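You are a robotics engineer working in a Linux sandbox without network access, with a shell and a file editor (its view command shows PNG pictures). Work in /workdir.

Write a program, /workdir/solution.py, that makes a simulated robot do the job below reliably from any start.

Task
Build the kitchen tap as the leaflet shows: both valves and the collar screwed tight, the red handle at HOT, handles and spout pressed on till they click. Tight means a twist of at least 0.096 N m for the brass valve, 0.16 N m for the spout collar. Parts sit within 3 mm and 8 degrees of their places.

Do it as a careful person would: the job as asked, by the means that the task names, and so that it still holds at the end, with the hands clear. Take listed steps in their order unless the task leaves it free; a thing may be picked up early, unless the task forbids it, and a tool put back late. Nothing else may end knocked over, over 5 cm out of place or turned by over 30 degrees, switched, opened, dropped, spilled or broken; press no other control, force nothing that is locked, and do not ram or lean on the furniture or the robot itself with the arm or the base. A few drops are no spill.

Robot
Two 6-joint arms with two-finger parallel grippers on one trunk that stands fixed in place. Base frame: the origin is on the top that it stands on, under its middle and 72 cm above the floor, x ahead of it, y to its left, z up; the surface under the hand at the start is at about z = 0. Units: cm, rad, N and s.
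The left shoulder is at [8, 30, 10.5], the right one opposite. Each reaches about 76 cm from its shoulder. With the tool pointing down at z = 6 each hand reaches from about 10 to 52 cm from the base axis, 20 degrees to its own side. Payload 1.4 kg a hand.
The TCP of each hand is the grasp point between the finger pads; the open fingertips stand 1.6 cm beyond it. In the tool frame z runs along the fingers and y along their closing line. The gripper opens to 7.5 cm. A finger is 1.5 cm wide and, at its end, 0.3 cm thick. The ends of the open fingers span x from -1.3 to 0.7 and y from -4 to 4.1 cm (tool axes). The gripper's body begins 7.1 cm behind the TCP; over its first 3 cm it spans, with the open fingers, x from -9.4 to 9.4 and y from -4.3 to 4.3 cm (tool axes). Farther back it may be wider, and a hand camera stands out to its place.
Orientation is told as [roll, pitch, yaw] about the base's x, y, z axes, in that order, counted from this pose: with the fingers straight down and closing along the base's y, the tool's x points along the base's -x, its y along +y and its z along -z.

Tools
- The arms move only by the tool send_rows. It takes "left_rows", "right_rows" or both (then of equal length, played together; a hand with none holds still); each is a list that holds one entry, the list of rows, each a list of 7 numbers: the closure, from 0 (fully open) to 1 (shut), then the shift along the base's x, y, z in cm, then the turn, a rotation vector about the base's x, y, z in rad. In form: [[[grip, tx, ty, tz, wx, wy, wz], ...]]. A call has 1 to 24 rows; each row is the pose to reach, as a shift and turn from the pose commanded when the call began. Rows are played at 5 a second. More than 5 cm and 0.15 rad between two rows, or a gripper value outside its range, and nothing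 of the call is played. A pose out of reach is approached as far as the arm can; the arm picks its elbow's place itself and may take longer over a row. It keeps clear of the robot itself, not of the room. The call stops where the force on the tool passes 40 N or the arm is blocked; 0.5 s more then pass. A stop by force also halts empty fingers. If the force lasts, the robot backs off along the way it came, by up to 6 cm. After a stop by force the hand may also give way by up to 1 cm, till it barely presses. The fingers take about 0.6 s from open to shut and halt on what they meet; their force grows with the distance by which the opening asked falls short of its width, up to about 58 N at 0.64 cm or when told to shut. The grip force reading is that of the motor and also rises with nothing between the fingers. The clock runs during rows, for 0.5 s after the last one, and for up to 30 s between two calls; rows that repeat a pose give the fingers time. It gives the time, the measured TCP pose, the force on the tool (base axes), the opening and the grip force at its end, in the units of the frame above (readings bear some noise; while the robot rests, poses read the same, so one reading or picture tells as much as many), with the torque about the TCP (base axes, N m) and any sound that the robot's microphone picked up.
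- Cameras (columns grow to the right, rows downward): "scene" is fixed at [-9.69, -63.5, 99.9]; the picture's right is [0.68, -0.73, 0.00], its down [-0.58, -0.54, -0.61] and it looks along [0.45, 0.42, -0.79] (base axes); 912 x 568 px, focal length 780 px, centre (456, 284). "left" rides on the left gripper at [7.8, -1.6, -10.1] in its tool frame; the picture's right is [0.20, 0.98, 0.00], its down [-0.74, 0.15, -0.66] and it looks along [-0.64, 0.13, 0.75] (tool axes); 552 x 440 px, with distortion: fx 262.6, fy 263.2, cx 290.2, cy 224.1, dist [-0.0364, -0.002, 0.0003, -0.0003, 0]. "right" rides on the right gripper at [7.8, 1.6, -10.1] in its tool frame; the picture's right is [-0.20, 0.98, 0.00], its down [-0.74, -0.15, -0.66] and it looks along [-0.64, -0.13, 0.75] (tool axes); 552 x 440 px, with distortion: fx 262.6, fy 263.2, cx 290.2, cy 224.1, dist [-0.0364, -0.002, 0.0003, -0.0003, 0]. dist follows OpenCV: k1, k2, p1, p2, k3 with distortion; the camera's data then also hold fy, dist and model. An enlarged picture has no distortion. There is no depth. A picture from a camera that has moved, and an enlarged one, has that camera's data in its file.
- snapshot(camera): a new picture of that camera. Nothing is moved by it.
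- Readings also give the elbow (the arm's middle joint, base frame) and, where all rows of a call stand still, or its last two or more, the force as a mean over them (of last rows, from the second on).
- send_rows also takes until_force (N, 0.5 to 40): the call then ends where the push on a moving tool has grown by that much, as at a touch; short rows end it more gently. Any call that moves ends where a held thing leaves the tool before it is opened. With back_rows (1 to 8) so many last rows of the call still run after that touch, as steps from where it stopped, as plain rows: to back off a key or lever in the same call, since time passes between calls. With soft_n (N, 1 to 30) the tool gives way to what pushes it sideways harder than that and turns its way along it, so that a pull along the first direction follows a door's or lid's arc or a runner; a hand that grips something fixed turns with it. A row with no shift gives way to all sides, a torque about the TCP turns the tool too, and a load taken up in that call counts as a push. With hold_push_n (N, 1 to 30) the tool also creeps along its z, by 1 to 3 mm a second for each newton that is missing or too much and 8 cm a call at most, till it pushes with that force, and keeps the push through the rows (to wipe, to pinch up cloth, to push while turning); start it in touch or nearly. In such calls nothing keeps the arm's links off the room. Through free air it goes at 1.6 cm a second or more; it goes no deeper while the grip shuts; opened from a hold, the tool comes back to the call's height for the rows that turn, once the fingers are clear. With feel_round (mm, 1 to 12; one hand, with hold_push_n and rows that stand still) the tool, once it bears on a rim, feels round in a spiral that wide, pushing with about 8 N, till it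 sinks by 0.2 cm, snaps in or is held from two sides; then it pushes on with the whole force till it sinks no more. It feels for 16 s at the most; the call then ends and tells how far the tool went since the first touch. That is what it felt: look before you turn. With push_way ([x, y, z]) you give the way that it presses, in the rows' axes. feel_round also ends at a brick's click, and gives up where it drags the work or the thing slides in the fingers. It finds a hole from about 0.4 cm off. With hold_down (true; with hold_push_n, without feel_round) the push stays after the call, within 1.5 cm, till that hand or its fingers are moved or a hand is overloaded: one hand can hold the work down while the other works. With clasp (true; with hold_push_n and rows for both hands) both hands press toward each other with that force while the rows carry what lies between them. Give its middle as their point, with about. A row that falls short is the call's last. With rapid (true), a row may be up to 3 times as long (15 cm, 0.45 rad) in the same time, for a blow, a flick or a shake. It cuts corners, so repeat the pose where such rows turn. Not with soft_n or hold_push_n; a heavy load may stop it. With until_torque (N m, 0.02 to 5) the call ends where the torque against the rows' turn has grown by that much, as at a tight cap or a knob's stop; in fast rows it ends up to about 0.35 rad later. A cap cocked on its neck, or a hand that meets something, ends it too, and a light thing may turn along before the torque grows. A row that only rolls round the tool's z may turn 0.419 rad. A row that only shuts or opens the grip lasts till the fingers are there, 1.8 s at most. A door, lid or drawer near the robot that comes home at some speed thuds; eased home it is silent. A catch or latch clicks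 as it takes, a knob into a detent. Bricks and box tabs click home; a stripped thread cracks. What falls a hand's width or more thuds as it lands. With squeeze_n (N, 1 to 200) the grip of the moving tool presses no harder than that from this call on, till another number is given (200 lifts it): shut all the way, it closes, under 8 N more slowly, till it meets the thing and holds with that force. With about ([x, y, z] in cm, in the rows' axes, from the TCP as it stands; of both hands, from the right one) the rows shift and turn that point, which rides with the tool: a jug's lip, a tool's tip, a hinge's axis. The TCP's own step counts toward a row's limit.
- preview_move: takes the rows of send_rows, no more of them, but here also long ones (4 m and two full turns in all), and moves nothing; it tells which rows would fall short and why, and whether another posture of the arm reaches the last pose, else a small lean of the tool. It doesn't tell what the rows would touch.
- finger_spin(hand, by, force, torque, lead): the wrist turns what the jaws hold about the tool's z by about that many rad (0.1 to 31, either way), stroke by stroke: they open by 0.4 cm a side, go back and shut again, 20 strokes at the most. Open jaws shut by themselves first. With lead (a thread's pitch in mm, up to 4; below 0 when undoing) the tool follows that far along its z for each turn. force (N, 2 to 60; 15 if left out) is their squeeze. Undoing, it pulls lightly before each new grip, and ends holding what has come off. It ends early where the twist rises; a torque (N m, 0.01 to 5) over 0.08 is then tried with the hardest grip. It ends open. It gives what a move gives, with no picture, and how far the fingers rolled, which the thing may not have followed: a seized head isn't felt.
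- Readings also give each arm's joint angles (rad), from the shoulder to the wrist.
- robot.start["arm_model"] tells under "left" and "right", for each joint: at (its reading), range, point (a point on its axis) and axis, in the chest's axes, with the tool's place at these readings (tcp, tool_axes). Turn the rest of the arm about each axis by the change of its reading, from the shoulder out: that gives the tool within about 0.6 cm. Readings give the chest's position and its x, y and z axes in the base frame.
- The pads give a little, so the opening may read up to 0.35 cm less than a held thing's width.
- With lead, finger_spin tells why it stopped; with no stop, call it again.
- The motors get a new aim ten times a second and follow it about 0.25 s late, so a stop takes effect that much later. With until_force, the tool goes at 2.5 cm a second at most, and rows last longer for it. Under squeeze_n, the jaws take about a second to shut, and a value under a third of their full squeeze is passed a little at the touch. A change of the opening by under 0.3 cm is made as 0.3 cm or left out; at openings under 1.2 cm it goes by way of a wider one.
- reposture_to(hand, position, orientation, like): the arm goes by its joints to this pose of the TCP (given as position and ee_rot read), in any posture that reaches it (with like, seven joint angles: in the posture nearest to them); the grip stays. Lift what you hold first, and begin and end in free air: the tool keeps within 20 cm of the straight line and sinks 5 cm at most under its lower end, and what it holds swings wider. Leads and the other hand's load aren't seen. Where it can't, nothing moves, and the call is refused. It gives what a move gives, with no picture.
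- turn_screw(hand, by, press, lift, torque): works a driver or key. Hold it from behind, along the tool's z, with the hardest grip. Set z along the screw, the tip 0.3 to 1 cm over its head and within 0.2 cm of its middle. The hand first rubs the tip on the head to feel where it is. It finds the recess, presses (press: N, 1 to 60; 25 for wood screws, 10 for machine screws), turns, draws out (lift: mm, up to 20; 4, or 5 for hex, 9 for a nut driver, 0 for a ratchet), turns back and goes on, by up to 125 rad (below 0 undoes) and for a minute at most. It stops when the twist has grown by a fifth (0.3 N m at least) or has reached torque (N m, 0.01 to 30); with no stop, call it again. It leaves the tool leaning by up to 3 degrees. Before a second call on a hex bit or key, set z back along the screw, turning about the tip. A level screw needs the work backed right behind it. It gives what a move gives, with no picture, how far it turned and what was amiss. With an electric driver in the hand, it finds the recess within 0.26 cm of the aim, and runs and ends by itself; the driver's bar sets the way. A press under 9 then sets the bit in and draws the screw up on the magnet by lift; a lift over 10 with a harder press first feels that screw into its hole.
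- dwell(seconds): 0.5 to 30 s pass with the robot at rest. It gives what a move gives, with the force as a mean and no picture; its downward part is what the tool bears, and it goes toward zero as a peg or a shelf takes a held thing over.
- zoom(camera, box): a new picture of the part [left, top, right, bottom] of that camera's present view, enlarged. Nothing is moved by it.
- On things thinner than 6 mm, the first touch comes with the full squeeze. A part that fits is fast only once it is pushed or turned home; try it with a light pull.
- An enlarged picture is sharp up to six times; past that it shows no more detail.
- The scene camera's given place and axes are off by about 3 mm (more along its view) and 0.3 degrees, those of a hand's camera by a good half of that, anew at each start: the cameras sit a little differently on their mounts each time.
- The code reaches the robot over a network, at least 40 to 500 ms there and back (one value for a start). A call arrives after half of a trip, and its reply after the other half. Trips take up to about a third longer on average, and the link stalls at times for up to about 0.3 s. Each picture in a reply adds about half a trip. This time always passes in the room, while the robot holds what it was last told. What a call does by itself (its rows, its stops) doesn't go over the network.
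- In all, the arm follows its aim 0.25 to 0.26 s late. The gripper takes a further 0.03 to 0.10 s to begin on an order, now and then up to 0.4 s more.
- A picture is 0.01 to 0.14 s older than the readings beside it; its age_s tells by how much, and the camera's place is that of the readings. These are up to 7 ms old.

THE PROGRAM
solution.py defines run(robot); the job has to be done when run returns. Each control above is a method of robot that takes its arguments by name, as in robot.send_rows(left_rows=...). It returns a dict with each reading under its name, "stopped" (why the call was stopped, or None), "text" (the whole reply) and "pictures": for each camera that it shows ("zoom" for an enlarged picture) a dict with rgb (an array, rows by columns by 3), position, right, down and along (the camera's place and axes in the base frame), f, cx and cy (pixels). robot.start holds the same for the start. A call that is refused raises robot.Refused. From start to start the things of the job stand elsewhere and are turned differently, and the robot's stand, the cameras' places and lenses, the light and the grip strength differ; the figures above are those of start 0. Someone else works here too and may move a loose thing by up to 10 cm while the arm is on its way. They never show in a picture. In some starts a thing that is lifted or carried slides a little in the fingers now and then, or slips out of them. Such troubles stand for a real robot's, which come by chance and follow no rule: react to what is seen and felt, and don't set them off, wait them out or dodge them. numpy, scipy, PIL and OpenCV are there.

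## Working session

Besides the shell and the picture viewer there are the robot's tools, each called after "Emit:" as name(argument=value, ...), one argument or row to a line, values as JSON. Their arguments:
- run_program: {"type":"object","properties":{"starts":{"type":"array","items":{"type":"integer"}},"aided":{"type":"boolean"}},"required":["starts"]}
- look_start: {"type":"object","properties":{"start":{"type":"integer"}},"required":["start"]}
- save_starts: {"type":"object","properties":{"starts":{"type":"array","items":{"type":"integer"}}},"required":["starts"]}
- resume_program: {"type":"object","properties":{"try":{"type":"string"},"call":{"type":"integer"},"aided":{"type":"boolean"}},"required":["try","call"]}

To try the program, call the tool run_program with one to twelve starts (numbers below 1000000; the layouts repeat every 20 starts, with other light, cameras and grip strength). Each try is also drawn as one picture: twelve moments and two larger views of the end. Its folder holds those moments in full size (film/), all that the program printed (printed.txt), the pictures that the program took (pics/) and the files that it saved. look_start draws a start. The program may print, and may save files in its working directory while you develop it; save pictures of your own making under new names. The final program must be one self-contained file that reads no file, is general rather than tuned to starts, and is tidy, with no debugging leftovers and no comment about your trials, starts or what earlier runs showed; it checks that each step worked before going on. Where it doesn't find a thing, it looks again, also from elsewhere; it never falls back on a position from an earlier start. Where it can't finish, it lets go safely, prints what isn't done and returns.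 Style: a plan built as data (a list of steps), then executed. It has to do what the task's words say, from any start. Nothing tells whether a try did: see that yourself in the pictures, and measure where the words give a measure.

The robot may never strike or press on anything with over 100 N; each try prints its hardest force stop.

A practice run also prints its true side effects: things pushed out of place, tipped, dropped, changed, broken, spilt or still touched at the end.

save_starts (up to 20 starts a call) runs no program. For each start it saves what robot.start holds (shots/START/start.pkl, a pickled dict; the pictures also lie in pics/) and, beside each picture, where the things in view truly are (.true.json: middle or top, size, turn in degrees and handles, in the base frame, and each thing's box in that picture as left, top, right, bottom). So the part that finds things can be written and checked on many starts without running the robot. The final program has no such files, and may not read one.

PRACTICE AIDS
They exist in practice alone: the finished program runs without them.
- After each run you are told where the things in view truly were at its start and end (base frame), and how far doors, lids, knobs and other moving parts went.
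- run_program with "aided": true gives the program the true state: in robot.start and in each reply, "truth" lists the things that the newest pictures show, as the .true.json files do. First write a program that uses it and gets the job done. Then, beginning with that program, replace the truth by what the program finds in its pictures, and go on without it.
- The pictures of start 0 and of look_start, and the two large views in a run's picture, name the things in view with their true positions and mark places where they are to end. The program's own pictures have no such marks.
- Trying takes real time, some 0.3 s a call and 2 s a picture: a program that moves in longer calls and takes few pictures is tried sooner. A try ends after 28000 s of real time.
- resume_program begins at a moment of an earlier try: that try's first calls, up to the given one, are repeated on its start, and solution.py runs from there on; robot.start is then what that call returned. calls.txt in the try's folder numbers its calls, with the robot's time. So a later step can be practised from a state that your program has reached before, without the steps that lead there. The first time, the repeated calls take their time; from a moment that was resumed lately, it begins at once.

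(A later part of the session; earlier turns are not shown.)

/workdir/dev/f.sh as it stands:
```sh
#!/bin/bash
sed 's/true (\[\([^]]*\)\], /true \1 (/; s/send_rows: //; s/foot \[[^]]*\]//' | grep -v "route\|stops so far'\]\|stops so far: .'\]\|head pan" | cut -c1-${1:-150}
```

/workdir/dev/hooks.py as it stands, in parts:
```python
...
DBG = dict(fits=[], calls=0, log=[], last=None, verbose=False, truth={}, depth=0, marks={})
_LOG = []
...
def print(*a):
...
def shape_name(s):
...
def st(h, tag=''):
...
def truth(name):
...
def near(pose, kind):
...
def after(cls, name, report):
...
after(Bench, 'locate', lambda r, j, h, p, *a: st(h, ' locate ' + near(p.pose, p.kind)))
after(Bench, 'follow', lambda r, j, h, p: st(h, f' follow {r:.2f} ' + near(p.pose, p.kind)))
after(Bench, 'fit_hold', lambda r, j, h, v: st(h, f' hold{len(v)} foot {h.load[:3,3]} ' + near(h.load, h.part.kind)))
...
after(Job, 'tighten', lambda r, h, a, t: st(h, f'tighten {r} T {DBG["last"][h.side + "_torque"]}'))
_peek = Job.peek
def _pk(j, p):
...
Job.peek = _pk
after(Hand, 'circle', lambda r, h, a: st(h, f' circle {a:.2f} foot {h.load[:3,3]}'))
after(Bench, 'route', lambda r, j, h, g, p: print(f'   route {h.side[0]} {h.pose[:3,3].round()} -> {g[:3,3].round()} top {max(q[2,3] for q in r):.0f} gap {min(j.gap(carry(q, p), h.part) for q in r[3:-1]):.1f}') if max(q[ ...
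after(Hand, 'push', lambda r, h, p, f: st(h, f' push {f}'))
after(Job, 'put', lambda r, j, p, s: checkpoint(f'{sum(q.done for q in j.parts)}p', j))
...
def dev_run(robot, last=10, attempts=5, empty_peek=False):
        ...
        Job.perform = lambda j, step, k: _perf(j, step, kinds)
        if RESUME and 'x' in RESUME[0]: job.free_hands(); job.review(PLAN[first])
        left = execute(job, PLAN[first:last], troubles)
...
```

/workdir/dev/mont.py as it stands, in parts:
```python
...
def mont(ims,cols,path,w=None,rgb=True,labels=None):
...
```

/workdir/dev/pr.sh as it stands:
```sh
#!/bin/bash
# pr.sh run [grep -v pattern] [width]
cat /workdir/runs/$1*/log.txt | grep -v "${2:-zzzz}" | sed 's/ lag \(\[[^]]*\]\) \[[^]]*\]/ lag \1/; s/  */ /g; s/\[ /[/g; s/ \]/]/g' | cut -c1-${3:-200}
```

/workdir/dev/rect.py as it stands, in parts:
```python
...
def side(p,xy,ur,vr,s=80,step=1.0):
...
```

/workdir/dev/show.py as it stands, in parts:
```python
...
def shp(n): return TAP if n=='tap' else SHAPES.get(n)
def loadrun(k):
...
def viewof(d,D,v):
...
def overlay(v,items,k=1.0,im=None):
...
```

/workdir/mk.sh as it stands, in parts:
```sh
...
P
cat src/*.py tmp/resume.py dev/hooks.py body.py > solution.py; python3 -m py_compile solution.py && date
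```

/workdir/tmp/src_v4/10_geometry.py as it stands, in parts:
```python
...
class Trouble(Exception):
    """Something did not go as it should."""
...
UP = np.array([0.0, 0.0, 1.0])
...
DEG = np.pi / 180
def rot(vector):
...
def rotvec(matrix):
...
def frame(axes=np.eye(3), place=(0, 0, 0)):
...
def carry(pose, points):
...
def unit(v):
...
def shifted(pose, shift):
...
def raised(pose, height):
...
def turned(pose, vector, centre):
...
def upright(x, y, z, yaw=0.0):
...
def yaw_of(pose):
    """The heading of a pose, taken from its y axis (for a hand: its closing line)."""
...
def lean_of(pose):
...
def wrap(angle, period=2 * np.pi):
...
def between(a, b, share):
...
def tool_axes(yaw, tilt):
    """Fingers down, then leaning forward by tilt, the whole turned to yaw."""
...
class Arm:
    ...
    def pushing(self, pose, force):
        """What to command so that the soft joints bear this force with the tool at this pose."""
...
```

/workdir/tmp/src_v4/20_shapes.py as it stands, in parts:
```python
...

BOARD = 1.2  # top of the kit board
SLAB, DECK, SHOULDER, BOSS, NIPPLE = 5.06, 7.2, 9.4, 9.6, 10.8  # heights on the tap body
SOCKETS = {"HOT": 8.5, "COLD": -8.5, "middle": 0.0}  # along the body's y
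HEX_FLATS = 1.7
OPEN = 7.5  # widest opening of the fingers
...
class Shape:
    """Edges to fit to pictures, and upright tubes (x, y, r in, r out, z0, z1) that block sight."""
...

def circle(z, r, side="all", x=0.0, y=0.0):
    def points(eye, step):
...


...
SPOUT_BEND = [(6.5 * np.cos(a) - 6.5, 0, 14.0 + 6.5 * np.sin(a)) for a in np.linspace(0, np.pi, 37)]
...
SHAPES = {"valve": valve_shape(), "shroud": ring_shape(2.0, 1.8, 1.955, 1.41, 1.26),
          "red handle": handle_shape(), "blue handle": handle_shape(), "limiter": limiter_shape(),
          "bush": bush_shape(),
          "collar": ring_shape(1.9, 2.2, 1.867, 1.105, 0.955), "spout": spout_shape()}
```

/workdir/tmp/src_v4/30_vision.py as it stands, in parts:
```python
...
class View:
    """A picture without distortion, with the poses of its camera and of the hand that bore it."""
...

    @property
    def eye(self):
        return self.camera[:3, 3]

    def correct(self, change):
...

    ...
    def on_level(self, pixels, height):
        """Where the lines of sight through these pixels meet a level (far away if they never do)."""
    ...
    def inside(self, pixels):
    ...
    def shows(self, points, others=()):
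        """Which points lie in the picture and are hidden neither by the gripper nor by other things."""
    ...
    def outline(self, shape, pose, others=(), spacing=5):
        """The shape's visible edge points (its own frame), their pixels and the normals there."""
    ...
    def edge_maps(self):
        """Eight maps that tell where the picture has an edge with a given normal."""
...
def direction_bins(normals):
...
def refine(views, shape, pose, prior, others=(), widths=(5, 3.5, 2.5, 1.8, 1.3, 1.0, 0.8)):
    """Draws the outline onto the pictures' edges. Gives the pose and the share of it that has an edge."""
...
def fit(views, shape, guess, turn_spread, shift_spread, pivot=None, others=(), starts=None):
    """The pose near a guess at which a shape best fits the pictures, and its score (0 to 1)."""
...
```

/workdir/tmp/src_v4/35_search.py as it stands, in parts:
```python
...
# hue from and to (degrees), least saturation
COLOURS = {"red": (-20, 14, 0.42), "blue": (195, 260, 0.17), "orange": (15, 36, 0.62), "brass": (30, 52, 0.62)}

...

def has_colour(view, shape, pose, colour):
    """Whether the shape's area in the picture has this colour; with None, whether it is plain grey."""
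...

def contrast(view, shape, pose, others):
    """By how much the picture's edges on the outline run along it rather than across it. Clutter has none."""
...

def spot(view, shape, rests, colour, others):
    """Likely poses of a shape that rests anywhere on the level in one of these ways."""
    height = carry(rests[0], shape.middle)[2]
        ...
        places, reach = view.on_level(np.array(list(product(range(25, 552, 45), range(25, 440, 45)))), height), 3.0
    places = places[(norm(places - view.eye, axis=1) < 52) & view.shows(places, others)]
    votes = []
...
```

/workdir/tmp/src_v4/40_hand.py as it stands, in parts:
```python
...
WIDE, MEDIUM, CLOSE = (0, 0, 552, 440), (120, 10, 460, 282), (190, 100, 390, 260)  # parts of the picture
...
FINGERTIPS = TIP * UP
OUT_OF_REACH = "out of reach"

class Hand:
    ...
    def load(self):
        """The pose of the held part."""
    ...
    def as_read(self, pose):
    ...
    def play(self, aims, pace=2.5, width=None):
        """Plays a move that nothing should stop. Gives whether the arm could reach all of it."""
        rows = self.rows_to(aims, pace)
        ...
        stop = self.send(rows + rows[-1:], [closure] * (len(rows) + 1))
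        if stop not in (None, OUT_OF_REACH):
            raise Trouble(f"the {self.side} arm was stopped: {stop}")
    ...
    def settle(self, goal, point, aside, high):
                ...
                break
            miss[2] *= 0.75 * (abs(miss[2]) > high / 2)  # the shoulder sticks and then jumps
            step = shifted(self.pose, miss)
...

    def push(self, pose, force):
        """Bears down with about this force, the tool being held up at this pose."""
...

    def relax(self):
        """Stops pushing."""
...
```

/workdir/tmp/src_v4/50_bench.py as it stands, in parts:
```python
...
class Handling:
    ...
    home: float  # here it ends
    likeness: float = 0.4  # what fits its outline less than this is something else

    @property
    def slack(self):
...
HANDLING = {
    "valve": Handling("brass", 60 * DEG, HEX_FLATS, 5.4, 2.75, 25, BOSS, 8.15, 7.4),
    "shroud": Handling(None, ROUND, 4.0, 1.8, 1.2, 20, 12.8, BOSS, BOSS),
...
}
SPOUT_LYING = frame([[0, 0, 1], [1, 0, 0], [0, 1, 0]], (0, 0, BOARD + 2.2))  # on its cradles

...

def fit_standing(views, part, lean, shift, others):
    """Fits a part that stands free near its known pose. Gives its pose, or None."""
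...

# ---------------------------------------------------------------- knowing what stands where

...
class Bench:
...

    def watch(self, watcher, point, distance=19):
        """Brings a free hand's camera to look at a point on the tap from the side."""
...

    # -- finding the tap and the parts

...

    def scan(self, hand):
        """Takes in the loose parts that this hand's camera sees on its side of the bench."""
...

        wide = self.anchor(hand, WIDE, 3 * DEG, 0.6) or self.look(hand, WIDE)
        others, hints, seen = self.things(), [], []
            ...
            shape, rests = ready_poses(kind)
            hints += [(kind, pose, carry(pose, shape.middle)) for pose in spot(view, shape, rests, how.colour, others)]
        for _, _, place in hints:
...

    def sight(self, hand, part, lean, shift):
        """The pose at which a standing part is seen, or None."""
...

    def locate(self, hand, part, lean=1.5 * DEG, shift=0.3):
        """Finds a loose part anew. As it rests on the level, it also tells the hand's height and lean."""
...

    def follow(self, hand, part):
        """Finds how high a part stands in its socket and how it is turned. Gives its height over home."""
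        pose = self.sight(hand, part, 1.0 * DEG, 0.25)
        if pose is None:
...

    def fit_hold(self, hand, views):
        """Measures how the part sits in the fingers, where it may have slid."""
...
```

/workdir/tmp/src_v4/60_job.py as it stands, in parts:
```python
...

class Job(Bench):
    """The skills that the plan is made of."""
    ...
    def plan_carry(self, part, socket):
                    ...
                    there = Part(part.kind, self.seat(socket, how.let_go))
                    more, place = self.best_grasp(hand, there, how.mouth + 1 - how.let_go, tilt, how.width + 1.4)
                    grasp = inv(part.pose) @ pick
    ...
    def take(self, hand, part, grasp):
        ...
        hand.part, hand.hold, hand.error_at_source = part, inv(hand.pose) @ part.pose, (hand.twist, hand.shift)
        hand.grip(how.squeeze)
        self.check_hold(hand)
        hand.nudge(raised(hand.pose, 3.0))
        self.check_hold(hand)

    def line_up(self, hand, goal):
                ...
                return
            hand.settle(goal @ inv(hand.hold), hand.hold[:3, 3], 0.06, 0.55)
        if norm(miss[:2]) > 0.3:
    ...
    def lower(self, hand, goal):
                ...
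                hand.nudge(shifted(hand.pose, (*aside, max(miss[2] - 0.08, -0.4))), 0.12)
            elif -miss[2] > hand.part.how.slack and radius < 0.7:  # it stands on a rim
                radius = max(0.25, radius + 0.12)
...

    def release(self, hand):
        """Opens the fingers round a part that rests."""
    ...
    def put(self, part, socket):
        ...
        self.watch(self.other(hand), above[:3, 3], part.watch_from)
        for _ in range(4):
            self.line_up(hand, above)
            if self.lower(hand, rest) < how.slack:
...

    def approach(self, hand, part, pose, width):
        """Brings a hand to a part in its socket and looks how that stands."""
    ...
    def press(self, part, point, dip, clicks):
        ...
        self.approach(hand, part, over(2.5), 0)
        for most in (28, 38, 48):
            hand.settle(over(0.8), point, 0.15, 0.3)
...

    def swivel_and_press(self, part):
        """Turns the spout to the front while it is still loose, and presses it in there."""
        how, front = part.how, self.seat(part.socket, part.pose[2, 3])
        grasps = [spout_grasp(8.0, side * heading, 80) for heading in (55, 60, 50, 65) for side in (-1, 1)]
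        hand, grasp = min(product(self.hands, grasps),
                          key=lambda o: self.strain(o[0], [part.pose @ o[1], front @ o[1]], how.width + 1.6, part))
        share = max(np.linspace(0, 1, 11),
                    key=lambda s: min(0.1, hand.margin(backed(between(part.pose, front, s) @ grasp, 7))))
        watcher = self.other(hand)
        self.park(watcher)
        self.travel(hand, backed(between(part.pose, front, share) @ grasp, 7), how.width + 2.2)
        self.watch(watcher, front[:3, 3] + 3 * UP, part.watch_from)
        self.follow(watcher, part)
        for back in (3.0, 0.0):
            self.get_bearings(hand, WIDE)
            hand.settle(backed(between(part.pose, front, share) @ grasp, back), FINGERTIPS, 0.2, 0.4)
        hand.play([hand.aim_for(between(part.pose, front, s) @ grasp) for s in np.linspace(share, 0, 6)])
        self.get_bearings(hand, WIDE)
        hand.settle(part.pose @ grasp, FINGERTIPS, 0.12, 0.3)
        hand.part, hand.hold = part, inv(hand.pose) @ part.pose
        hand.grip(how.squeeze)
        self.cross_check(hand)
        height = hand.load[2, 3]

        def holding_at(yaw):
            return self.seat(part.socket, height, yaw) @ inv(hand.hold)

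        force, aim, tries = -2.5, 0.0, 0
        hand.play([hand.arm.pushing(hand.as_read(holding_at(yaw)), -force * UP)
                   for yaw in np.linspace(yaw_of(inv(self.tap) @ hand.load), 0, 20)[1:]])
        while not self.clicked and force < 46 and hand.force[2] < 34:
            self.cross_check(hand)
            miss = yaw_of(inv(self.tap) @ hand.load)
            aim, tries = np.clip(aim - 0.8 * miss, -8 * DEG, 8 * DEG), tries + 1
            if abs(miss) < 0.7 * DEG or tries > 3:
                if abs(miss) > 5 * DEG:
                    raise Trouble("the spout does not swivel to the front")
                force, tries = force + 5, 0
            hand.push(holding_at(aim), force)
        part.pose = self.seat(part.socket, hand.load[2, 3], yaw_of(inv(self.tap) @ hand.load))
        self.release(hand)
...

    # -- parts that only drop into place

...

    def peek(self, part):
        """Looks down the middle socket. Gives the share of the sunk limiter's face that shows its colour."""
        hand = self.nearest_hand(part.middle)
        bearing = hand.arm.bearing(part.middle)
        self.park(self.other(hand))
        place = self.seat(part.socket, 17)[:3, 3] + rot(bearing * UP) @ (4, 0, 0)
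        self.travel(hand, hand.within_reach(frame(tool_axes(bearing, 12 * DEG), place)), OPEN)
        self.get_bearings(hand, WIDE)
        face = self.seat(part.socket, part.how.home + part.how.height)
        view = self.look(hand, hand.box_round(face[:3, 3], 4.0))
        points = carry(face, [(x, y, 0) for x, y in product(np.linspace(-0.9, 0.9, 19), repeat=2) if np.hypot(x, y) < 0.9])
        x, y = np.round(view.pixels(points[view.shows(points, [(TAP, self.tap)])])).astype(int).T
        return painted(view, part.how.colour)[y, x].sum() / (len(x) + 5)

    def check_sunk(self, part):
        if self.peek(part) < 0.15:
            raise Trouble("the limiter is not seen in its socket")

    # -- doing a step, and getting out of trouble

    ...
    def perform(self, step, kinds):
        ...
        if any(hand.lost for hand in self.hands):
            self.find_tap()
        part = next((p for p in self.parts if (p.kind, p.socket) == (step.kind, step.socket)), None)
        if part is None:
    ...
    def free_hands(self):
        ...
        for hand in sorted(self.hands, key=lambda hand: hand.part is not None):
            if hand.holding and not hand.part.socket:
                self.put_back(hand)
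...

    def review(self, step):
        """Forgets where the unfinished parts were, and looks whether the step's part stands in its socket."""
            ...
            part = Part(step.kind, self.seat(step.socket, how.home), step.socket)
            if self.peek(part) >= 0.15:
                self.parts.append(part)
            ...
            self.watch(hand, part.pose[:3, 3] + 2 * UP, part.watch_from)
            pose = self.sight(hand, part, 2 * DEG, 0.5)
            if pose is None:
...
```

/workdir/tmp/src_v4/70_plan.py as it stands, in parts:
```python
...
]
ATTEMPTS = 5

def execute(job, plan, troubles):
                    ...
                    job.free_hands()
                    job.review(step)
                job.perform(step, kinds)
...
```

```bash
cd /workdir && cat > tmp/edit1.py <<'E'
import re
def sub(path, old, new):
    s = open(path).read(); assert s.count(old) == 1, (path, old, s.count(old)); open(path, 'w').write(s.replace(old, new))
def cut(path, first, last, new):
    s = open(path).read(); a = s.index(first); b = s.index(last, a); open(path, 'w').write(s[:a] + new + s[b:])
E
cat > tmp/e2.py <<'E'
exec(open('/workdir/tmp/edit1.py').read())
S='src/35_search.py'
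cut(S,'COLOURS = {','def has_colour','''COLOURS = {"red": (-20, 14, 0.42), "blue": (195, 260, 0.17), "orange": (15, 36, 0.6), "brass": (30, 52, 0.62),
           "pale brass": (30, 56, 0.42)}


def painted(view, colour, stricter=0.0):
    """Which pixels have this colour."""
    hue, saturation, value = cv2.split(cv2.cvtColor(view.image / 255, cv2.COLOR_RGB2HSV))
    first, last, least = COLOURS[colour]
    return ((hue - first) % 360 <= last - first) & (saturation >= least + stricter) & (value > 0.12)


def patches(view, colour, height):
    """The middles of the patches of a colour, taken to lie at this height."""
    found = []
    for stricter in (0.0, 0.1, 0.2):  # a colour cast can tint the surroundings, too
        mask = cv2.morphologyEx(painted(view, colour, stricter).astype(np.uint8), cv2.MORPH_CLOSE, np.ones((5, 5)))
        _, _, stats, middles = cv2.connectedComponentsWithStats(mask)
        for point in view.on_level(middles[1:][stats[1:, cv2.CC_STAT_AREA] >= 12], height):
            if norm(point - view.eye) < 70 and all(norm(point - other) > 0.8 for other in found):
                found.append(point)
    return np.reshape(found, (-1, 3))


def redness(view, pose, radii):
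    """The ratio of red to green on circles round a pose."""
    points = carry(pose, [rot(angle * UP)[0] * r for r in radii for angle in np.arange(40) * np.pi / 20])
    x, y = np.round(view.pixels(points[view.shows(points)])).astype(int).T
    red, green, _ = view.image[y, x].sum(0) + 1
    return red / green


''')
sub(S,'''def spot(view, shape, rests, colour, others):
    """Likely poses of a shape that rests anywhere on the level in one of these ways."""''','''def spot(view, shape, rests, colour, others, wanted):
    """Likely poses of a shape that rests in one of these ways on the level, at places that are wanted."""''')
sub(S,'''< 52) & view.shows(places, others)]''','''< 52) & view.shows(places, others) & wanted(places)]''')

H='src/40_hand.py'
sub(H,'''OUT_OF_REACH = "out of reach"''','''OUT_OF_REACH, SLIPPED = "out of reach", "left the tool"  # what replies say''')
sub(H,'''        """Plays a move that nothing should stop. Gives whether the arm could reach all of it."""''','''        """Plays a move that nothing should stop. Gives whether all of it was played."""''')
sub(H,'''        if stop not in (None, OUT_OF_REACH):''','''        if stop not in (None, OUT_OF_REACH) and not (SLIPPED in stop and self.holding):''')
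cut(H,'            miss[2] *= 0.75 * (abs(miss[2])','    def circle','''            rises = miss[2] > high
            miss[2] *= 1.0 if rises else 0.75 * (miss[2] < -high / 2)
            step = shifted(self.pose, miss)
            if askew:
                step = turned(step, rotvec(goal[:3, :3] @ step[:3, :3].T), carry(step, point))
            hop = [raised(step, 0.8)] * int(rises)  # the shoulder sticks, so a height is best reached from above
            self.play([self.aim_for(pose) for pose in hop + [step]], max(0.12, norm(miss) / 6))

''')
cut(H,'    def push(self','    def relax','''    def bear(self, aim):
        """Plays a move against something that resists. Gives whether the arm kept it up."""
        rows = self.rows_to([aim], 0.25)
        return self.send(rows + rows[-1:]) is None and self.force[2] < 34

    def push(self, pose, force):
        """Bears down with about this force, the tool being held up at this pose."""
        return self.bear(self.arm.pushing(self.as_read(pose), -force * UP))

''')

B='src/50_bench.py'
sub(B,'''    likeness: float = 0.4  # what fits its outline less than this is something else
''','''    likeness: float = 0.4  # what fits its outline less than this is something else
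    driven: float = None  # a tight part is pushed on to here before it is let go
''')
cut(B,'    "valve": Handling(','SPOUT_LYING =','''    "valve": Handling("brass", 60 * DEG, HEX_FLATS, 5.4, 2.65, 25, BOSS, 8.15, 7.4),
    "shroud": Handling(None, ROUND, 4.0, 1.8, 1.2, 20, 11.2, BOSS - 0.1, BOSS),
    "red handle": Handling("red", ROUND, 4.1, 3.05, 2.05, 25, 12.8, 11.65, 11.45),
    "blue handle": Handling("blue", ROUND, 4.1, 3.05, 2.05, 25, 12.8, 11.65, 11.45),
    "limiter": Handling("orange", ROUND, 2.2, 1.2, 0.55, 15, NIPPLE, NIPPLE - 0.5, DECK, likeness=0.52),
    "bush": Handling(None, ROUND, 2.3, 2.8, 1.1, 38, NIPPLE, NIPPLE - 0.3, 8.4, driven=9.7),
    "collar": Handling(None, ROUND, 3.8, 2.2, 1.4, 25, 11.2, 9.95, SHOULDER),
    "spout": Handling("pale brass", 360 * DEG, 2.0, 21.5, 1.9, 200, 11.6, 9.25, 8.6),
}
''')
cut(B,'def fit_standing','# ---------------------------------------------------------------- knowing','''def fit_standing(view, part, guess, lean, shift, others):
    """Fits a part that stands free near a guessed pose. Gives its pose and score, which is 0 if it isn't there."""
    step, count = {"valve": (20 * DEG, 1), "spout": (4 * DEG, 6)}.get(part.kind, (lean, 0))
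    middle = carry(guess, part.shape.middle)
    starts = [turned(guess, k * step * UP, middle) for k in sorted(range(-count, count + 1), key=abs)]
    pose, score = fit([view], part.shape, guess, np.array([lean, lean, step]), shift, others=others, starts=starts)
    twist = yaw_of(inv(guess) @ pose)
    there = score > 0.38 and contrast(view, part.shape, pose, others) > 0.08
    return pose @ upright(0, 0, 0, wrap(twist, part.how.period) - twist), score * there


''')
cut(B,'    def watch(self','    # -- finding the tap and the parts','''    def watch(self, watcher, point, distance=19, heading=None):
        """Brings a free hand's camera to look at a point on the tap from the side."""
        if heading is None:
            heading = watcher.arm.bearing(point) - np.sign(watcher.arm.base[1]) * 20 * DEG
        place = point + rot(heading * UP) @ (-distance, 0, 12)
        self.travel(watcher, watcher.within_reach(frame(tool_axes(heading, 34 * DEG), place)), OPEN)
        self.get_bearings(watcher, watcher.box_round(point, 15.0), 3 * DEG)

''')
cut(B,'    def scan(self','        wide = self.anchor(','''    def near_board(self, points):
        """Which points lie over the kit board, on which the tap stands, or close to it."""
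        return (np.abs(carry(inv(self.tap), points)[..., :2] - BOARD_MIDDLE) < BOARD_SIZE / 2 + 5).all(-1)

    def scan(self, hand):
        """Takes in the loose parts that this hand's camera sees on its side of the board."""
        def is_new(point):
            own, far = (norm(point[:2] - h.arm.base) for h in (hand, self.other(hand)))
            known = [carry(part.pose, ready_poses(part.kind)[0].middle) for part in self.parts]
            return own < far + 8 and self.near_board(point) and all(norm((point - other)[:2]) > 2.2 for other in known)

''')
sub(B,'''            hints += [(kind, pose, carry(pose, shape.middle)) for pose in spot(view, shape, rests, how.colour, others)]''','''            poses = spot(view, shape, rests, how.colour, others, self.near_board)
            hints += [(kind, pose, carry(pose, shape.middle)) for pose in poses]''')
cut(B,'    def sight(self','    def locate','''    def sight(self, hand, part, lean, shift, drop=0.0):
        """The pose at which a standing part is seen, or None. It may have sunk by as much as drop."""
        view = self.look(hand, hand.box_round(part.middle, part.shape.size + 3 * max(0, shift - 0.3)))
        guesses = [raised(part.pose, -sunk) for sunk in np.linspace(0, drop, int(drop / 0.35) + 1)]
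        pose, score = max((fit_standing(view, part, guess, lean, shift, self.things(part)) for guess in guesses),
                          key=lambda found: found[1])
        return pose if score else None

''')
sub(B,'''    def follow(self, hand, part):''','''    def follow(self, hand, part, drop=0.0):''')
sub(B,'''self.sight(hand, part, 1.0 * DEG, 0.25)''','''self.sight(hand, part, 1.0 * DEG, 0.25, drop)''')
sub(B,'''    def fit_hold(self''','''    def follow_spout(self, part, hands):
        """Finds how the spout leans and is turned in its socket, where it has play."""
        socket = self.seat(part.socket, NIPPLE)[:3, 3]
        views = [self.get_bearings(hand, hand.box_round(carry(part.pose, (-5, 0, 7)), 18), 1 * DEG, 0.3) for hand in hands]
        turns = product(np.arange(-6, 6.1, 1.5), np.arange(-6, 6.1, 1.5), np.arange(-15, 15.1, 1.5))
        poses = [turned(part.pose, np.array(turn) * DEG, socket) for turn in turns]
        spread = np.array([3, 3, 6]) * DEG, np.array([0.08, 0.08, 0.3])
        pose, score = fit_among(views, part.shape, part.pose, poses, (socket, *spread), self.things(part))
        if score < 0.38:
            raise Trouble("the spout is not seen in its socket")
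        part.pose = pose

    def fit_hold(self''')
sub('src/20_shapes.py','''BOARD = 1.2  # top of the kit board
''','''BOARD = 1.2  # top of the kit board
BOARD_MIDDLE, BOARD_SIZE = np.array([-4.0, 0.0]), np.array([26.5, 64.0])  # in the body's frame
''')
open('src/30_vision.py','a').write('''

def fit_among(views, shape, guess, poses, spread, others):
    """Like fit, but it begins with the best of many poses near the guess."""
    votes = np.zeros(len(poses))
    changes = np.array(poses)
    for view in views:
        points, _, normals = view.outline(shape, guess, others)
        pixels = view.pixels(points @ changes[:, :3, :3].transpose(0, 2, 1) + changes[:, None, :3, 3])
        x, y = np.round(pixels * view.inside(pixels)[..., None]).astype(int).T + View.RIM
        votes += view.edge_maps()[direction_bins(normals)[:, None], y, x].sum(0)
    tries = [guess] + [poses[k] for k in np.argsort(-votes)[:8]]
    return max((refine(views, shape, start, (guess, *spread), others, (2.5, 1.8, 1.3, 1.0, 0.8)) for start in tries),
               key=lambda found: found[1])
''')

J='src/60_job.py'
sub(J,'''class Job(Bench):''','''def bend_grasp(tilt):
    """The hand's pose, in the spout's frame, for holding it near the top of its bend."""
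    axes = tool_axes(0, tilt * DEG)
    return frame(axes, SPOUT_BEND[15] + axes @ (0.5, 0, -0.2))


class Job(Bench):''')
sub(J,'how.mouth + 1 - how.let_go, tilt','how.mouth + 2 - how.let_go, tilt')
sub(J,'''        hand.grip(how.squeeze)
        self.check_hold(hand)
        hand.nudge(raised(hand.pose, 3.0))''','''        hand.grip(how.squeeze)
        if hand.width > how.width + 0.35:
            raise Trouble(f"the fingers have caught the {part.kind} amiss")
        self.check_hold(hand)
        hand.nudge(raised(hand.pose, 3.0))''')
sub(J,'''            hand.settle(goal @ inv(hand.hold), hand.hold[:3, 3], 0.06, 0.55)''','''            keep_height = max(0, -miss[2]) * (norm(miss[:2]) > 0.5)
            hand.settle(raised(goal, keep_height) @ inv(hand.hold), hand.hold[:3, 3], 0.06, 0.55)''')
cut(J,'            elif -miss[2] > hand.part.how.slack and radius','    def release','''            elif radius < (0.7 if -miss[2] > hand.part.how.slack else 0.3) and not hand.part.how.driven:
                radius = max(0.25, radius + 0.12)  # it may stand on a rim
                hand.circle(radius)
            else:
                break
        return -miss[2]

    def drive(self, hand, goal):
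        """Pushes the held part on into its tight socket."""
        for force in range(8, 33, 3):
            above = hand.load[2, 3] - goal[2, 3]
            if above < 0 or not hand.push(raised(goal, above) @ inv(hand.hold), force):
                break

''')
sub(J,'''            elif radius < (0.7 if -miss[2] > hand.part.how.slack else 0.3) and not hand.part.how.driven:''','''            elif radius < (0.7 if -miss[2] > hand.part.how.slack else 0.3 * (not hand.part.how.driven)):''')
cut(J,'        for _ in range(4):\n            self.line_up','    def approach','''        for attempt in range(4):
            self.line_up(hand, above)
            if self.lower(hand, rest) < how.slack and (attempt > 1 or self.sits_true(hand, rest)):
                break
            hand.relax()
            hand.nudge(raised(hand.pose, above[2, 3] + 0.4 - hand.load[2, 3]), 0.3)
        else:
            raise Trouble(f"the {part.kind} does not enter its socket")
        if how.driven:
            self.drive(hand, self.seat(socket, how.driven, yaw))
        part.pose, part.socket = self.seat(socket, hand.load[2, 3], yaw_of(inv(self.tap) @ hand.load)), socket
        self.release(hand)
        if part.kind != "limiter" and self.follow(hand, part) + how.home > how.let_go + how.slack + 0.1:
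            raise Trouble(f"the {part.kind} stands too high in its socket")
        self.withdraw(hand, part)

    def sits_true(self, hand, rest):
        """Whether both cameras see the held part down in the middle of its socket."""
        self.cross_check(hand)
        miss = hand.load[:3, 3] - rest[:3, 3]
        return norm(miss[:2]) < 0.25 and miss[2] < hand.part.how.slack + 0.1 and lean_of(hand.load) < 5 * DEG

''')
cut(J,'        for most in (28, 38, 48):','    @property\n    def clicked','''        for most in (28, 33, 38):
            hand.settle(over(0.8), point, 0.15, 0.3)
            way = self.follow(hand, part)
            hand.settle(over(0.5), point, 0.08, 0.3)
            hand.nudge(over(0.1 - dip), 0.2)
            base = over(-0.5 * way - dip)
            for force in range(8, most + 1, 5):
                if self.clicked or not hand.push(base, force):
                    break
            hand.glide(base, pace=1.0)
            hand.glide(over(2.5 - 0.5 * way), pace=0.8)
            self.get_bearings(hand, MEDIUM, 1.5 * DEG, 0.3)
            if self.follow(hand, part, max(way, 0)) < 0.2 and (self.clicked or not clicks):
                return
        raise Trouble(f"the {part.kind} does not press home")

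''')
cut(J,'    def swivel_and_press','    # -- parts that only drop','''    def swivel_and_press(self, part):
        """Turns the spout to the front while it is still loose, and presses it in there."""
        how, front = part.how, self.seat(part.socket, part.pose[2, 3])
        places = [raised(pose, height) for pose in (part.pose, front) for height in (0, 3)]
        hand, grasp = min(product(self.hands, map(bend_grasp, (52, 56, 60))),
                          key=lambda o: self.strain(o[0], [place @ o[1] for place in places], OPEN, part))
        watcher = self.other(hand)
        self.watch(hand, front[:3, 3] + 3 * UP, part.watch_from)
        self.watch(watcher, carry(front, (-8, 0, 3)), 20, yaw_of(front) - np.sign(watcher.arm.base[1]) * 35 * DEG)
        self.follow_spout(part, self.hands)
        if not self.clicked:
            self.travel(hand, raised(part.pose @ grasp, 4.0), 6.0)
            hand.settle(part.pose @ grasp, FINGERTIPS, 0.3, 0.3)
            hand.part, hand.hold = part, inv(hand.pose) @ part.pose
            hand.grip(how.squeeze)
            if not hand.holding:
                raise Trouble("the spout is not between the fingers")
            yaws = np.linspace(yaw_of(inv(self.tap) @ part.pose), 0, 20)
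            for share in (yaws[:1], yaws[1:]):
                hand.play([hand.aim_for(self.seat(part.socket, front[2, 3], yaw) @ inv(hand.hold)) for yaw in share], 0.4)
            self.press_held(hand, part)
            self.release(hand)
            hand.nudge(hand.within_reach(raised(hand.pose, 4.0)), 1.0)
            self.follow_spout(part, [watcher])
        if part.pose[2, 3] > how.home + 0.3 or not self.clicked:
            raise Trouble("the spout does not click home")
        if abs(yaw_of(inv(self.tap) @ part.pose)) > 8 * DEG:
            raise Trouble("the spout does not point to the front")

    def press_held(self, hand, part):
        """Presses the held spout towards its foot, harder and harder, and keeps it upright and to the front."""
        force, tries = 0, 0
        part.pose = self.seat(part.socket, part.pose[2, 3])
        while not self.clicked and force < 32:
            self.follow_spout(part, [self.other(hand)])
            hand.correct(part.pose @ inv(hand.load))
            miss, tries = abs(yaw_of(inv(self.tap) @ part.pose)), tries + 1
            more = 3.5 * (miss < 1.0 * DEG and lean_of(part.pose) < 2.5 * DEG or tries > 3)
            if more and miss > 4 * DEG:
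                raise Trouble("the spout does not swivel to the front")
            part.pose = self.seat(part.socket, part.pose[2, 3])
            aim = hand.aim_for(between(hand.pose, part.pose @ inv(hand.hold), 0.8))
            if not hand.bear(hand.arm.pushing(aim, more * unit(part.pose[:3, 3] - hand.pose[:3, 3]))):
                break
            force, tries = force + more, tries * (not more)

''')
cut(J,'    def peek(self','    # -- doing a step','''    def peek(self, part):
        """Whether the limiter lies in the middle socket, whose bore it then turns far redder than its rim."""
        hand = self.nearest_hand(part.middle)
        bearing = hand.arm.bearing(part.middle)
        self.park(self.other(hand))
        place = self.seat(part.socket, 17)[:3, 3] + rot(bearing * UP) @ (4, 0, 0)
        self.travel(hand, hand.within_reach(frame(tool_axes(bearing, 12 * DEG), place)), OPEN)
        self.get_bearings(hand, WIDE)
        mouth = self.seat(part.socket, NIPPLE)
        view = self.look(hand, hand.box_round(mouth[:3, 3], 4.0))
        return redness(view, mouth, (0.2, 0.4, 0.6, 0.8, 1.0)) > 1.5 * redness(view, mouth, (1.3, 1.38))

    def check_sunk(self, part):
        if not self.peek(part):
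            raise Trouble("the limiter is not seen in its socket")

''')
sub(J,'''            if hand.holding and not hand.part.socket:''','''            if hand.holding and not hand.part.socket and norm((hand.load - hand.part.pose)[:3, 3]) > 0.8:''')
cut(J,'    def review(self','        self.find_tap()\n        if step.kind','''    def review(self, step, thorough):
        """Forgets where the step's part was (if thorough, all loose ones), and looks whether it is in its socket."""
        how = HANDLING[step.kind]
        known = [part for part in self.parts if part.socket and not part.done]
        self.parts = [part for part in self.parts if part.done or not (thorough or part.kind == step.kind)]
''')
sub(J,'if self.peek(part) >= 0.15:','if self.peek(part):')
sub(J,'pose = self.sight(hand, part, 2 * DEG, 0.5)','pose = self.sight(hand, part, 2 * DEG, 0.5, max(0, part.pose[2, 3] - how.home))')
P='src/70_plan.py'
sub(P,'job.review(step)','job.review(step, thorough=attempt % 2 == 0)')
sub(P,'ATTEMPTS = 5','ATTEMPTS = 6')

D='dev/hooks.py'
cut(D,'_peek = Job.peek','after(Hand, \'circle\'','''after(Job, 'peek', lambda r, j, p: print('peek', r, near(p.pose, p.kind)))
after(Job, 'sits_true', lambda r, j, h, g: print(f'sits_true {r} {h.part.kind} {h.load[:3,3]-g[:3,3]} lean {lean_of(h.load)/DEG:.1f}'))
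after(Bench, 'follow_spout', lambda r, j, p, hs: print(f"[{DBG['calls']}] spout", near(p.pose, p.kind), f'z {p.pose[2,3]:.2f}', rotvec(inv(j.tap) @ p.pose) / DEG))
after(Hand, 'bear', lambda r, h, a: st(h, f' bear {r}' + (f' foot {h.load[2,3]:.2f}' if h.part else '')))
_among = fit_among
def fit_among(views, shape, guess, poses, spread, others):
    pose, score = _among(views, shape, guess, poses, spread, others)
    DBG['fits'].append(dict(views=[dict(call=v.call, f=v.focal, c=v.centre, camera=v.camera, tool=v.tool, width=v.width, strangers=v.strangers) for v in views],
        shape=shape_name(shape), guess=guess, spread=spread, among=True, tap=DBG['job'].tap, truth=truth('swan'), world=DBG.get('world'), others=[(shape_name(s), p) for s, p in others], pose=pose, score=score, contrast=contrast(views[0], shape, pose, others)))
    print(f"   fit#{len(DBG['fits'])-1} {[v.call for v in views]} among {score:.2f}")
    return pose, score
''')
sub(D,"after(Hand, 'push', lambda r, h, p, f: st(h, f' push {f}'))","after(Hand, 'push', lambda r, h, p, f: _LOG.__setitem__(-1, _LOG[-1].replace('bear', f'push {f}')))")
sub(D,"after(Bench, 'follow', lambda r, j, h, p: st","after(Bench, 'follow', lambda r, j, h, p, *a: st")
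sub(D,"job.review(PLAN[first])","job.review(PLAN[first], False)")
E
python3 tmp/e2.py && printf 'def run(robot):\n    dev_run(robot, 10, 2)\n' > body.py && ./mk.sh 024_start22 9p
```

```text
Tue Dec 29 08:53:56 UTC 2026resume runs/024_start22 call 1158
```

Emit:
resume_program(
  try="024_start22",
  call=1158,
  aided=true,
)

```text
start 22: the program ran to its end; ended at 2501 s after 48 calls; force stops 0; side effects: none; picture: runs/027_start22/film.png
truly, at the start (base frame, cm): valve shroud middle [24.0, -26.8, 2.1], turned -90.0 degrees; valve shroud middle [27.5, -33.2, 2.1], turned -90.0 degrees; flow limiter middle [25.0, -13.0, 1.8], turned -90.0 degrees; spout bush middle [25.0, -5.5, 2.6], turned -90.0 degrees; brass valve middle [35.5, 13.0, 3.9], turned -90.0 degrees; red tap handle middle [42.5, 19.7, 2.7], turned -90.0 degrees; brass valve middle [42.8, 13.0, 3.9], turned -90.0 degrees; blue tap handle middle [38.3, 25.7, 2.7], turned -90.0 degrees; spout collar middle [25.0, 2.0, 2.3], turned -90.0 degrees; swan neck spout middle [33.2, -27.0, 3.4], turned -125.0 degrees; tap leaflet middle [60.0, -44.3, 13.3], turned -88.0 degrees; tap body middle [36.5, -4.0, 6.0], turned -90.0 degrees; tap kit board middle [32.5, -4.0, 1.4], turned -90.0 degrees; vice jaw middle [41.4, 64.0, 9.3], slid to -0.2 (shut -0.2, open 5.5); worktop end piece middle [72.0, 45.0, 19.4], turned 0.0 degrees; vice handle middle [29.3, 64.0, 5.7], turned to 0.0 degrees (shut 0.0, open 4900.0)
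truly, at the end (base frame, cm): valve shroud middle [36.5, 4.6, 10.5], turned -71.0 degrees; valve shroud middle [36.5, -12.5, 10.5], turned -53.0 degrees; brass valve middle [36.5, -12.5, 10.1], turned -91.0 degrees; red tap handle middle [36.6, 4.5, 13.0], turned -116.0 degrees; brass valve middle [36.6, 4.5, 10.1], turned -91.0 degrees; blue tap handle middle [36.5, -12.5, 13.0], turned -135.0 degrees; spout collar middle [36.5, -4.0, 10.5], turned -138.0 degrees; swan neck spout middle [30.1, -4.0, 19.4], turned -90.0 degrees; vice jaw middle [41.4, 64.0, 9.3], slid to -0.2 (shut -0.2, open 5.5); orange t-shirt middle [7.7, -59.7, 4.4], its own corners (two of the hem, then the upper outer ends) [[-1.7, -60.5, 0.3], [8.7, -57.9, 0.2], [-0.4, -72.6, 1.2], [0.8, -53.8, 0.1]], the middle of its top edge [18.7, -62.9, 0.5], 12% lying open; tap leaflet middle [60.0, -44.3, 13.3], turned -88.0 degrees; tap body middle [36.5, -4.0, 6.0], turned -90.0 degrees; tap kit board middle [32.5, -4.0, 1.4], turned -90.0 degrees
truly, parts that move: vice jaw slides from -2 (shut) to 55 (open) mm: -2 at the start, -2 to -2 on the way, -2 at the end; vice handle turns from 0 (shut) to 4900 (open) degrees: 0 at the start, 0 to 0 on the way, 0 at the end
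LEFT []
```

```bash
cd /workdir; dev/pr.sh 027_start22 'zzz' | dev/f.sh 170 | head -90
```

```text
== mark 9 at call 1158
#### step 9 spout at middle
 fit#0 [1161] tap 0.65 c0.33 n571 d=[0.81 -0.56 0.03] rot=[-2.53 -2.17 -0.03]
 fit#1 [1164] tap 0.69 c0.36 n485 d=[0.56 -0.36 0.54] rot=[-0.34 -0.11 0.56]
 fit#2 [1165] tap 0.69 c0.37 n498 d=[0.03 0.02 0.03] rot=[-0. 0.1 -0.02]
 fit#3 [1166] tap 0.66 c0.36 n463 d=[0.02 -0.04 0.03] rot=[-0. 0.05 -0.06]
 fit#4 [1165, 1166] among 0.70
[1166] spout spout est [33.29 -10.15 20.01] lean 3.4 yaw 64.8 true 33.2, -10.1, 20.1 (-25.0, 4) z 9.61 [0.1 -3.62 64.87]
 fit#5 [1174] tap 0.65 c0.35 n428 d=[-0.03 -0. -0.] rot=[0. 0.04 0.06]
 fit#6 [1174] among 0.62
[1174] spout spout est [30.98 -4.9 20.36] lean 6.6 yaw 2.1 true 30.0, -4.4, 19.6 (-88.0, 1) z 9.10 [4.01 5.29 2.32]
[1175] bear True foot 9.06 | r tcp [31.94 -4.27 29.39] yaw -0.2 lag [0.58 -0.12 1.28] F [1.2 -2.6 -4.6] w 1.94
 fit#7 [1176] tap 0.68 c0.37 n454 d=[0.01 -0.03 0.02] rot=[0.03 0.01 0.04]
 fit#8 [1176] among 0.76
[1176] spout spout est [29.55 -3.62 19.31] lean 4.3 yaw -1.0 true 29.4, -3.7, 19.4 (-90.0, 4) z 9.02 [-1.91 -3.8 -0.9]
[1177] bear True foot 9.23 | r tcp [31.11 -3.7 29.28] yaw -0.6 lag [0.57 -0.16 1.17] F [-0.4 -0.1 -3.5] w 1.94
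 fit#9 [1178] tap 0.67 c0.37 n457 d=[0.02 -0.01 0.01] rot=[-0.01 0.04 0.04]
 fit#10 [1178] among 0.73
[1178] spout spout est [29.88 -3.84 19.71] lean 1.7 yaw -0.9 true 29.8, -3.9, 19.8 (-90.0, 2) z 9.14 [-0.73 -1.58 -0.84]
[1179] bear True foot 8.78 | r tcp [31.43 -3.74 29.03] yaw -0.4 lag [0.33 -0. 0.37] F [-0.4 0.2 -2.5] w 1.94
 fit#11 [1180] tap 0.69 c0.38 n450 d=[-0.01 0.03 0.] rot=[0.01 -0.03 -0.05]
 fit#12 [1180] among 0.75
[1180] spout spout est [30.06 -3.89 19.57] lean 0.7 yaw -0.6 true 30.1, -4.0, 19.7 (-90.0, 0) z 8.86 [-0.55 -0.36 -0.63]
[1181] bear True foot 8.66 | r tcp [31.42 -3.66 28.9] yaw -0.2 lag [0.16 0.03 -0.57] F [-1.5 0.1 1.6] w 1.94
 fit#13 [1182] tap 0.68 c0.38 n442 d=[0.01 0. -0.01] rot=[-0.01 0. 0.]
 fit#14 [1182] among 0.73
[1182] spout spout est [30.16 -3.92 19.48] lean 0.5 yaw -0.2 true 30.1, -4.0, 19.6 (-90.0, 1) z 8.71 [-0.44 0.15 -0.25]
[1183] bear True foot 8.65 | r tcp [31.41 -3.83 28.89] yaw 0.2 lag [0.01 0.19 -1.62] F [-1.3 1.4 6.6] w 1.94
 fit#15 [1184] tap 0.69 c0.38 n438 d=[0.02 -0.02 -0.] rot=[0.02 0.02 0.04]
 fit#16 [1184] among 0.75
[1184] spout spout est [30.16 -4.01 19.47] lean 0.3 yaw 0.2 true 30.1, -4.1, 19.6 (-89.0, 0) z 8.69 [-0.13 0.23 0.16]
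[1185] bear True foot 8.61 | r tcp [31.38 -3.85 28.86] yaw 0.4 lag [-0.13 0.33 -2.64] F [-2.4 0.5 8.9] w 1.94
 fit#17 [1186] tap 0.69 c0.38 n439 d=[-0.02 0.01 0.] rot=[-0.01 -0.02 0.]
 fit#18 [1186] among 0.73
[1186] spout spout est [30.16 -4.06 19.42] lean 0.3 yaw 0.3 true 30.1, -4.1, 19.5 (-89.0, 0) z 8.64 [0.02 0.26 0.32]
[1187] bear True foot 8.52 | r tcp [31.47 -3.81 28.8] yaw 0.2 lag [-0.36 0.4 -3.64] F [-3.5 -1.1 10.7] w 1.94
 fit#19 [1188] tap 0.68 c0.37 n440 d=[0.03 0.06 0.01] rot=[-0.02 0.02 -0.07]
 fit#20 [1188] among 0.73
[1188] spout spout est [30.12 -3.99 19.41] lean 0.1 yaw 0.0 true 30.1, -4.1, 19.5 (-89.0, 0) z 8.66 [-0.1 0.02 0.01]
[1189] bear True foot 8.61 | r tcp [31.37 -3.8 28.83] yaw 0.2 lag [-0.52 0.44 -4.62] F [-5.8 -2.5 11.5] w 1.94
 fit#21 [1190] tap 0.68 c0.37 n443 d=[-0.01 -0.02 0.] rot=[0.03 0. 0.02]
 fit#22 [1190] among 0.77
[1190] spout spout est [30.35 -4.11 19.38] lean 2.2 yaw 0.4 true 30.1, -4.1, 19.5 (-89.0, 0) z 8.39 [0.48 2.15 0.42]
[1191] bear True foot 8.33 | r tcp [31.69 -3.73 28.61] yaw -0.2 lag [-0.94 0.38 -5.62] F [-4.2 -0.9 15.5] w 1.94
 fit#23 [1192] tap 0.69 c0.38 n447 d=[-0.01 -0.01 -0.01] rot=[0.01 -0.03 0.04]
 fit#24 [1192] among 0.76
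[1192] spout spout est [30.34 -3.98 19.27] lean 1.9 yaw -0.3 true 30.0, -3.9, 19.4 (-90.0, 1) z 8.31 [0.02 1.87 -0.33]
 [1193] None ['heard: snap']
[1193] bear True foot 8.27 | r tcp [32.06 -3.96 28.5] yaw -1.1 lag [-1.75 0.55 -6.57] F [-2.2 -2.1 17.9] w 1.94
 fit#25 [1197] tap 0.67 c0.36 n438 d=[0.04 0.03 0.] rot=[-0.02 0. -0.05]
 fit#26 [1197] among 0.73
[1197] spout spout est [30.49 -4.12 19.3] lean 3.2 yaw -0.4 true 30.1, -4.0, 19.4 (-90.0, 0) z 8.21 [0.9 3.1 -0.35]
== mark end at call 1197
 [1204] None ['right hand out of reach, approached as far as the arm can: row 5 (row 5: joint 4 at its end (1 is at the shoulder); short by 1.0 cm and 0.0 rad)']
LEFT []
```

```bash
cd /workdir && cat > tmp/t58.py <<'E'
import sys; sys.path.insert(0,'/workdir/dev')
from show import *
d,D=loadrun('027_start22');ims=[]
for i,j in((4,0),(6,0),(20,0),(26,0)):
    f=D['fits'][i];v=viewof(d,D,f['views'][j]);v.strangers=f['views'][j]['strangers']
    ims.append(overlay(v,[(SHAPES['spout'],f['pose'],[(shp(a),b) for a,b in f['others']])],1.3)[::-1,::-1].copy())
mont(ims,2,'/workdir/tmp/a.png')
E
python3 tmp/t58.py
```

```text
(no output)
```

View /workdir/tmp/a.png

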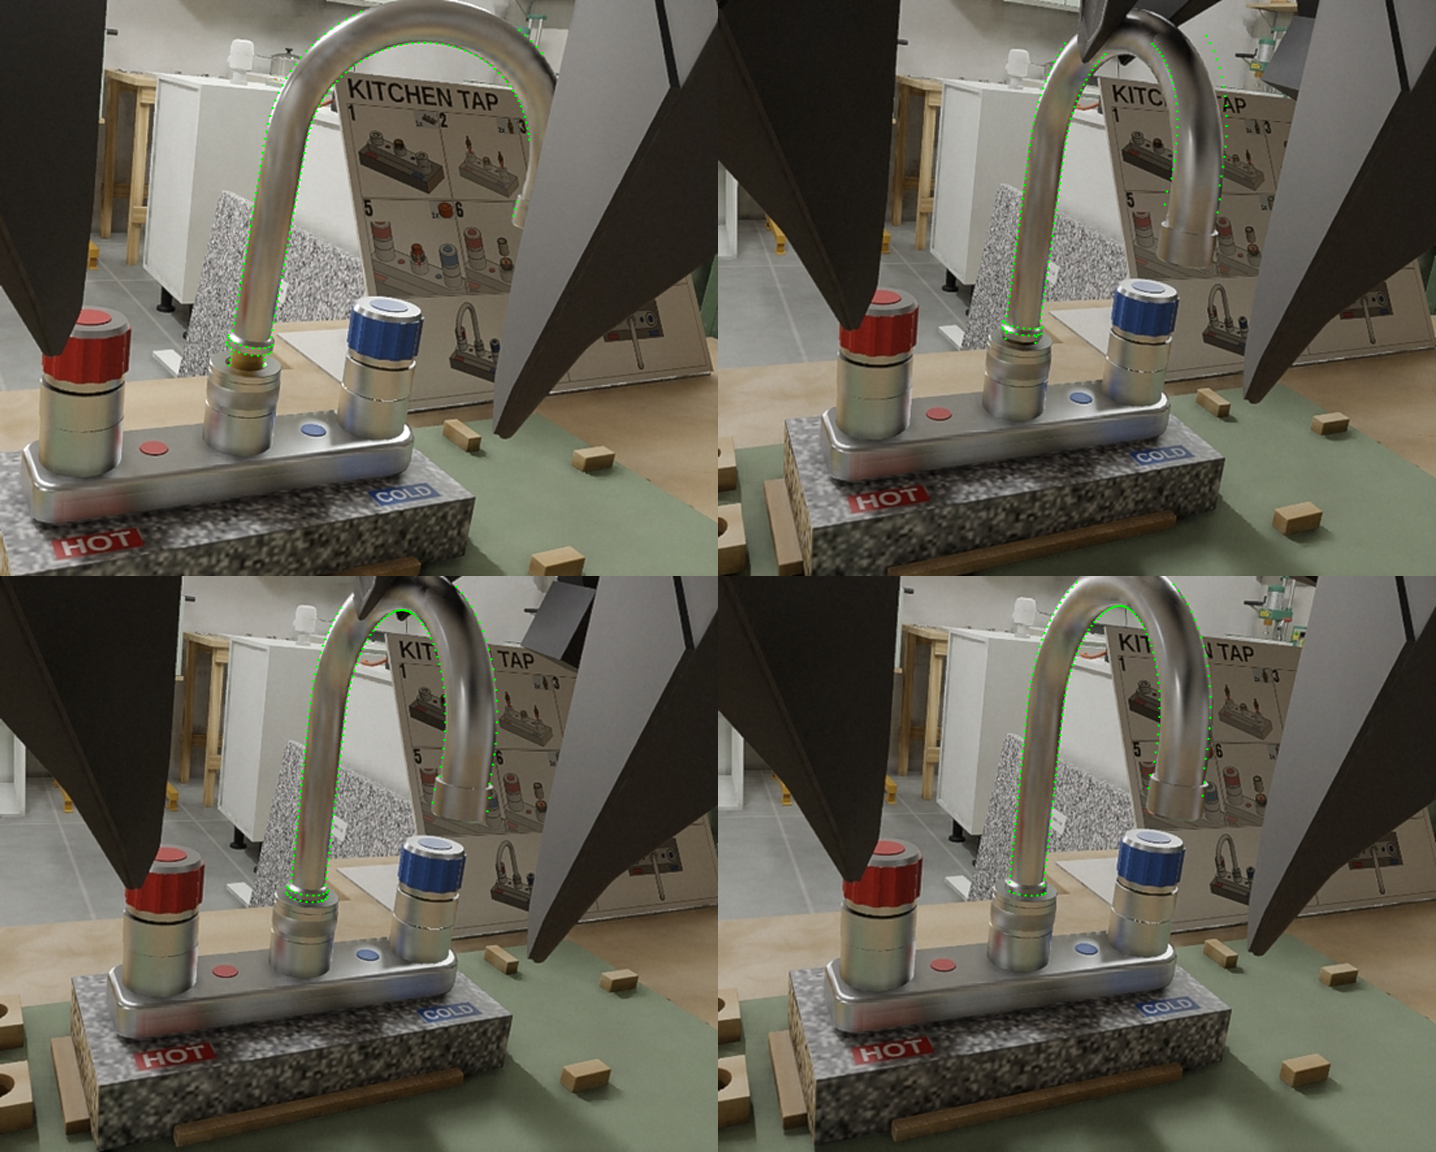

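```bash
cd /workdir && cat > tmp/t59.py <<'E'
import sys; sys.path.insert(0,'/workdir/dev')
from show import *
d,D=loadrun('027_start22');ims=[]
for i,z in((20,8.7),(26,8.6)):
    f=D['fits'][i];v=viewof(d,D,f['views'][0]);v.strangers=f['views'][0]['strangers']
    P=f['tap']@upright(0,0,z)
    s=SHAPES['spout']
    ex=Shape([circle(zz,1.1,'near',x=-13) for zz in (11.6,12.8)],[],(-13,0,12))
    im=overlay(v,[(s,P,[(shp(a),b) for a,b in f['others']]),(ex,P,[])],4)
    for p in ((-13,0,13),(0,0,3.5),(-6.5,0,19)):
        u=((v.pixels(carry(P,[p]))[0]+.5)*4).astype(int)
        ims.append(np.pad(im,((300,300),(300,300),(0,0)))[u[1]+90:u[1]+510,u[0]+90:u[0]+510][::-1,::-1].copy())
mont(ims,3,'/workdir/tmp/a.png')
E
python3 tmp/t59.py
```

```text
(no output)
```

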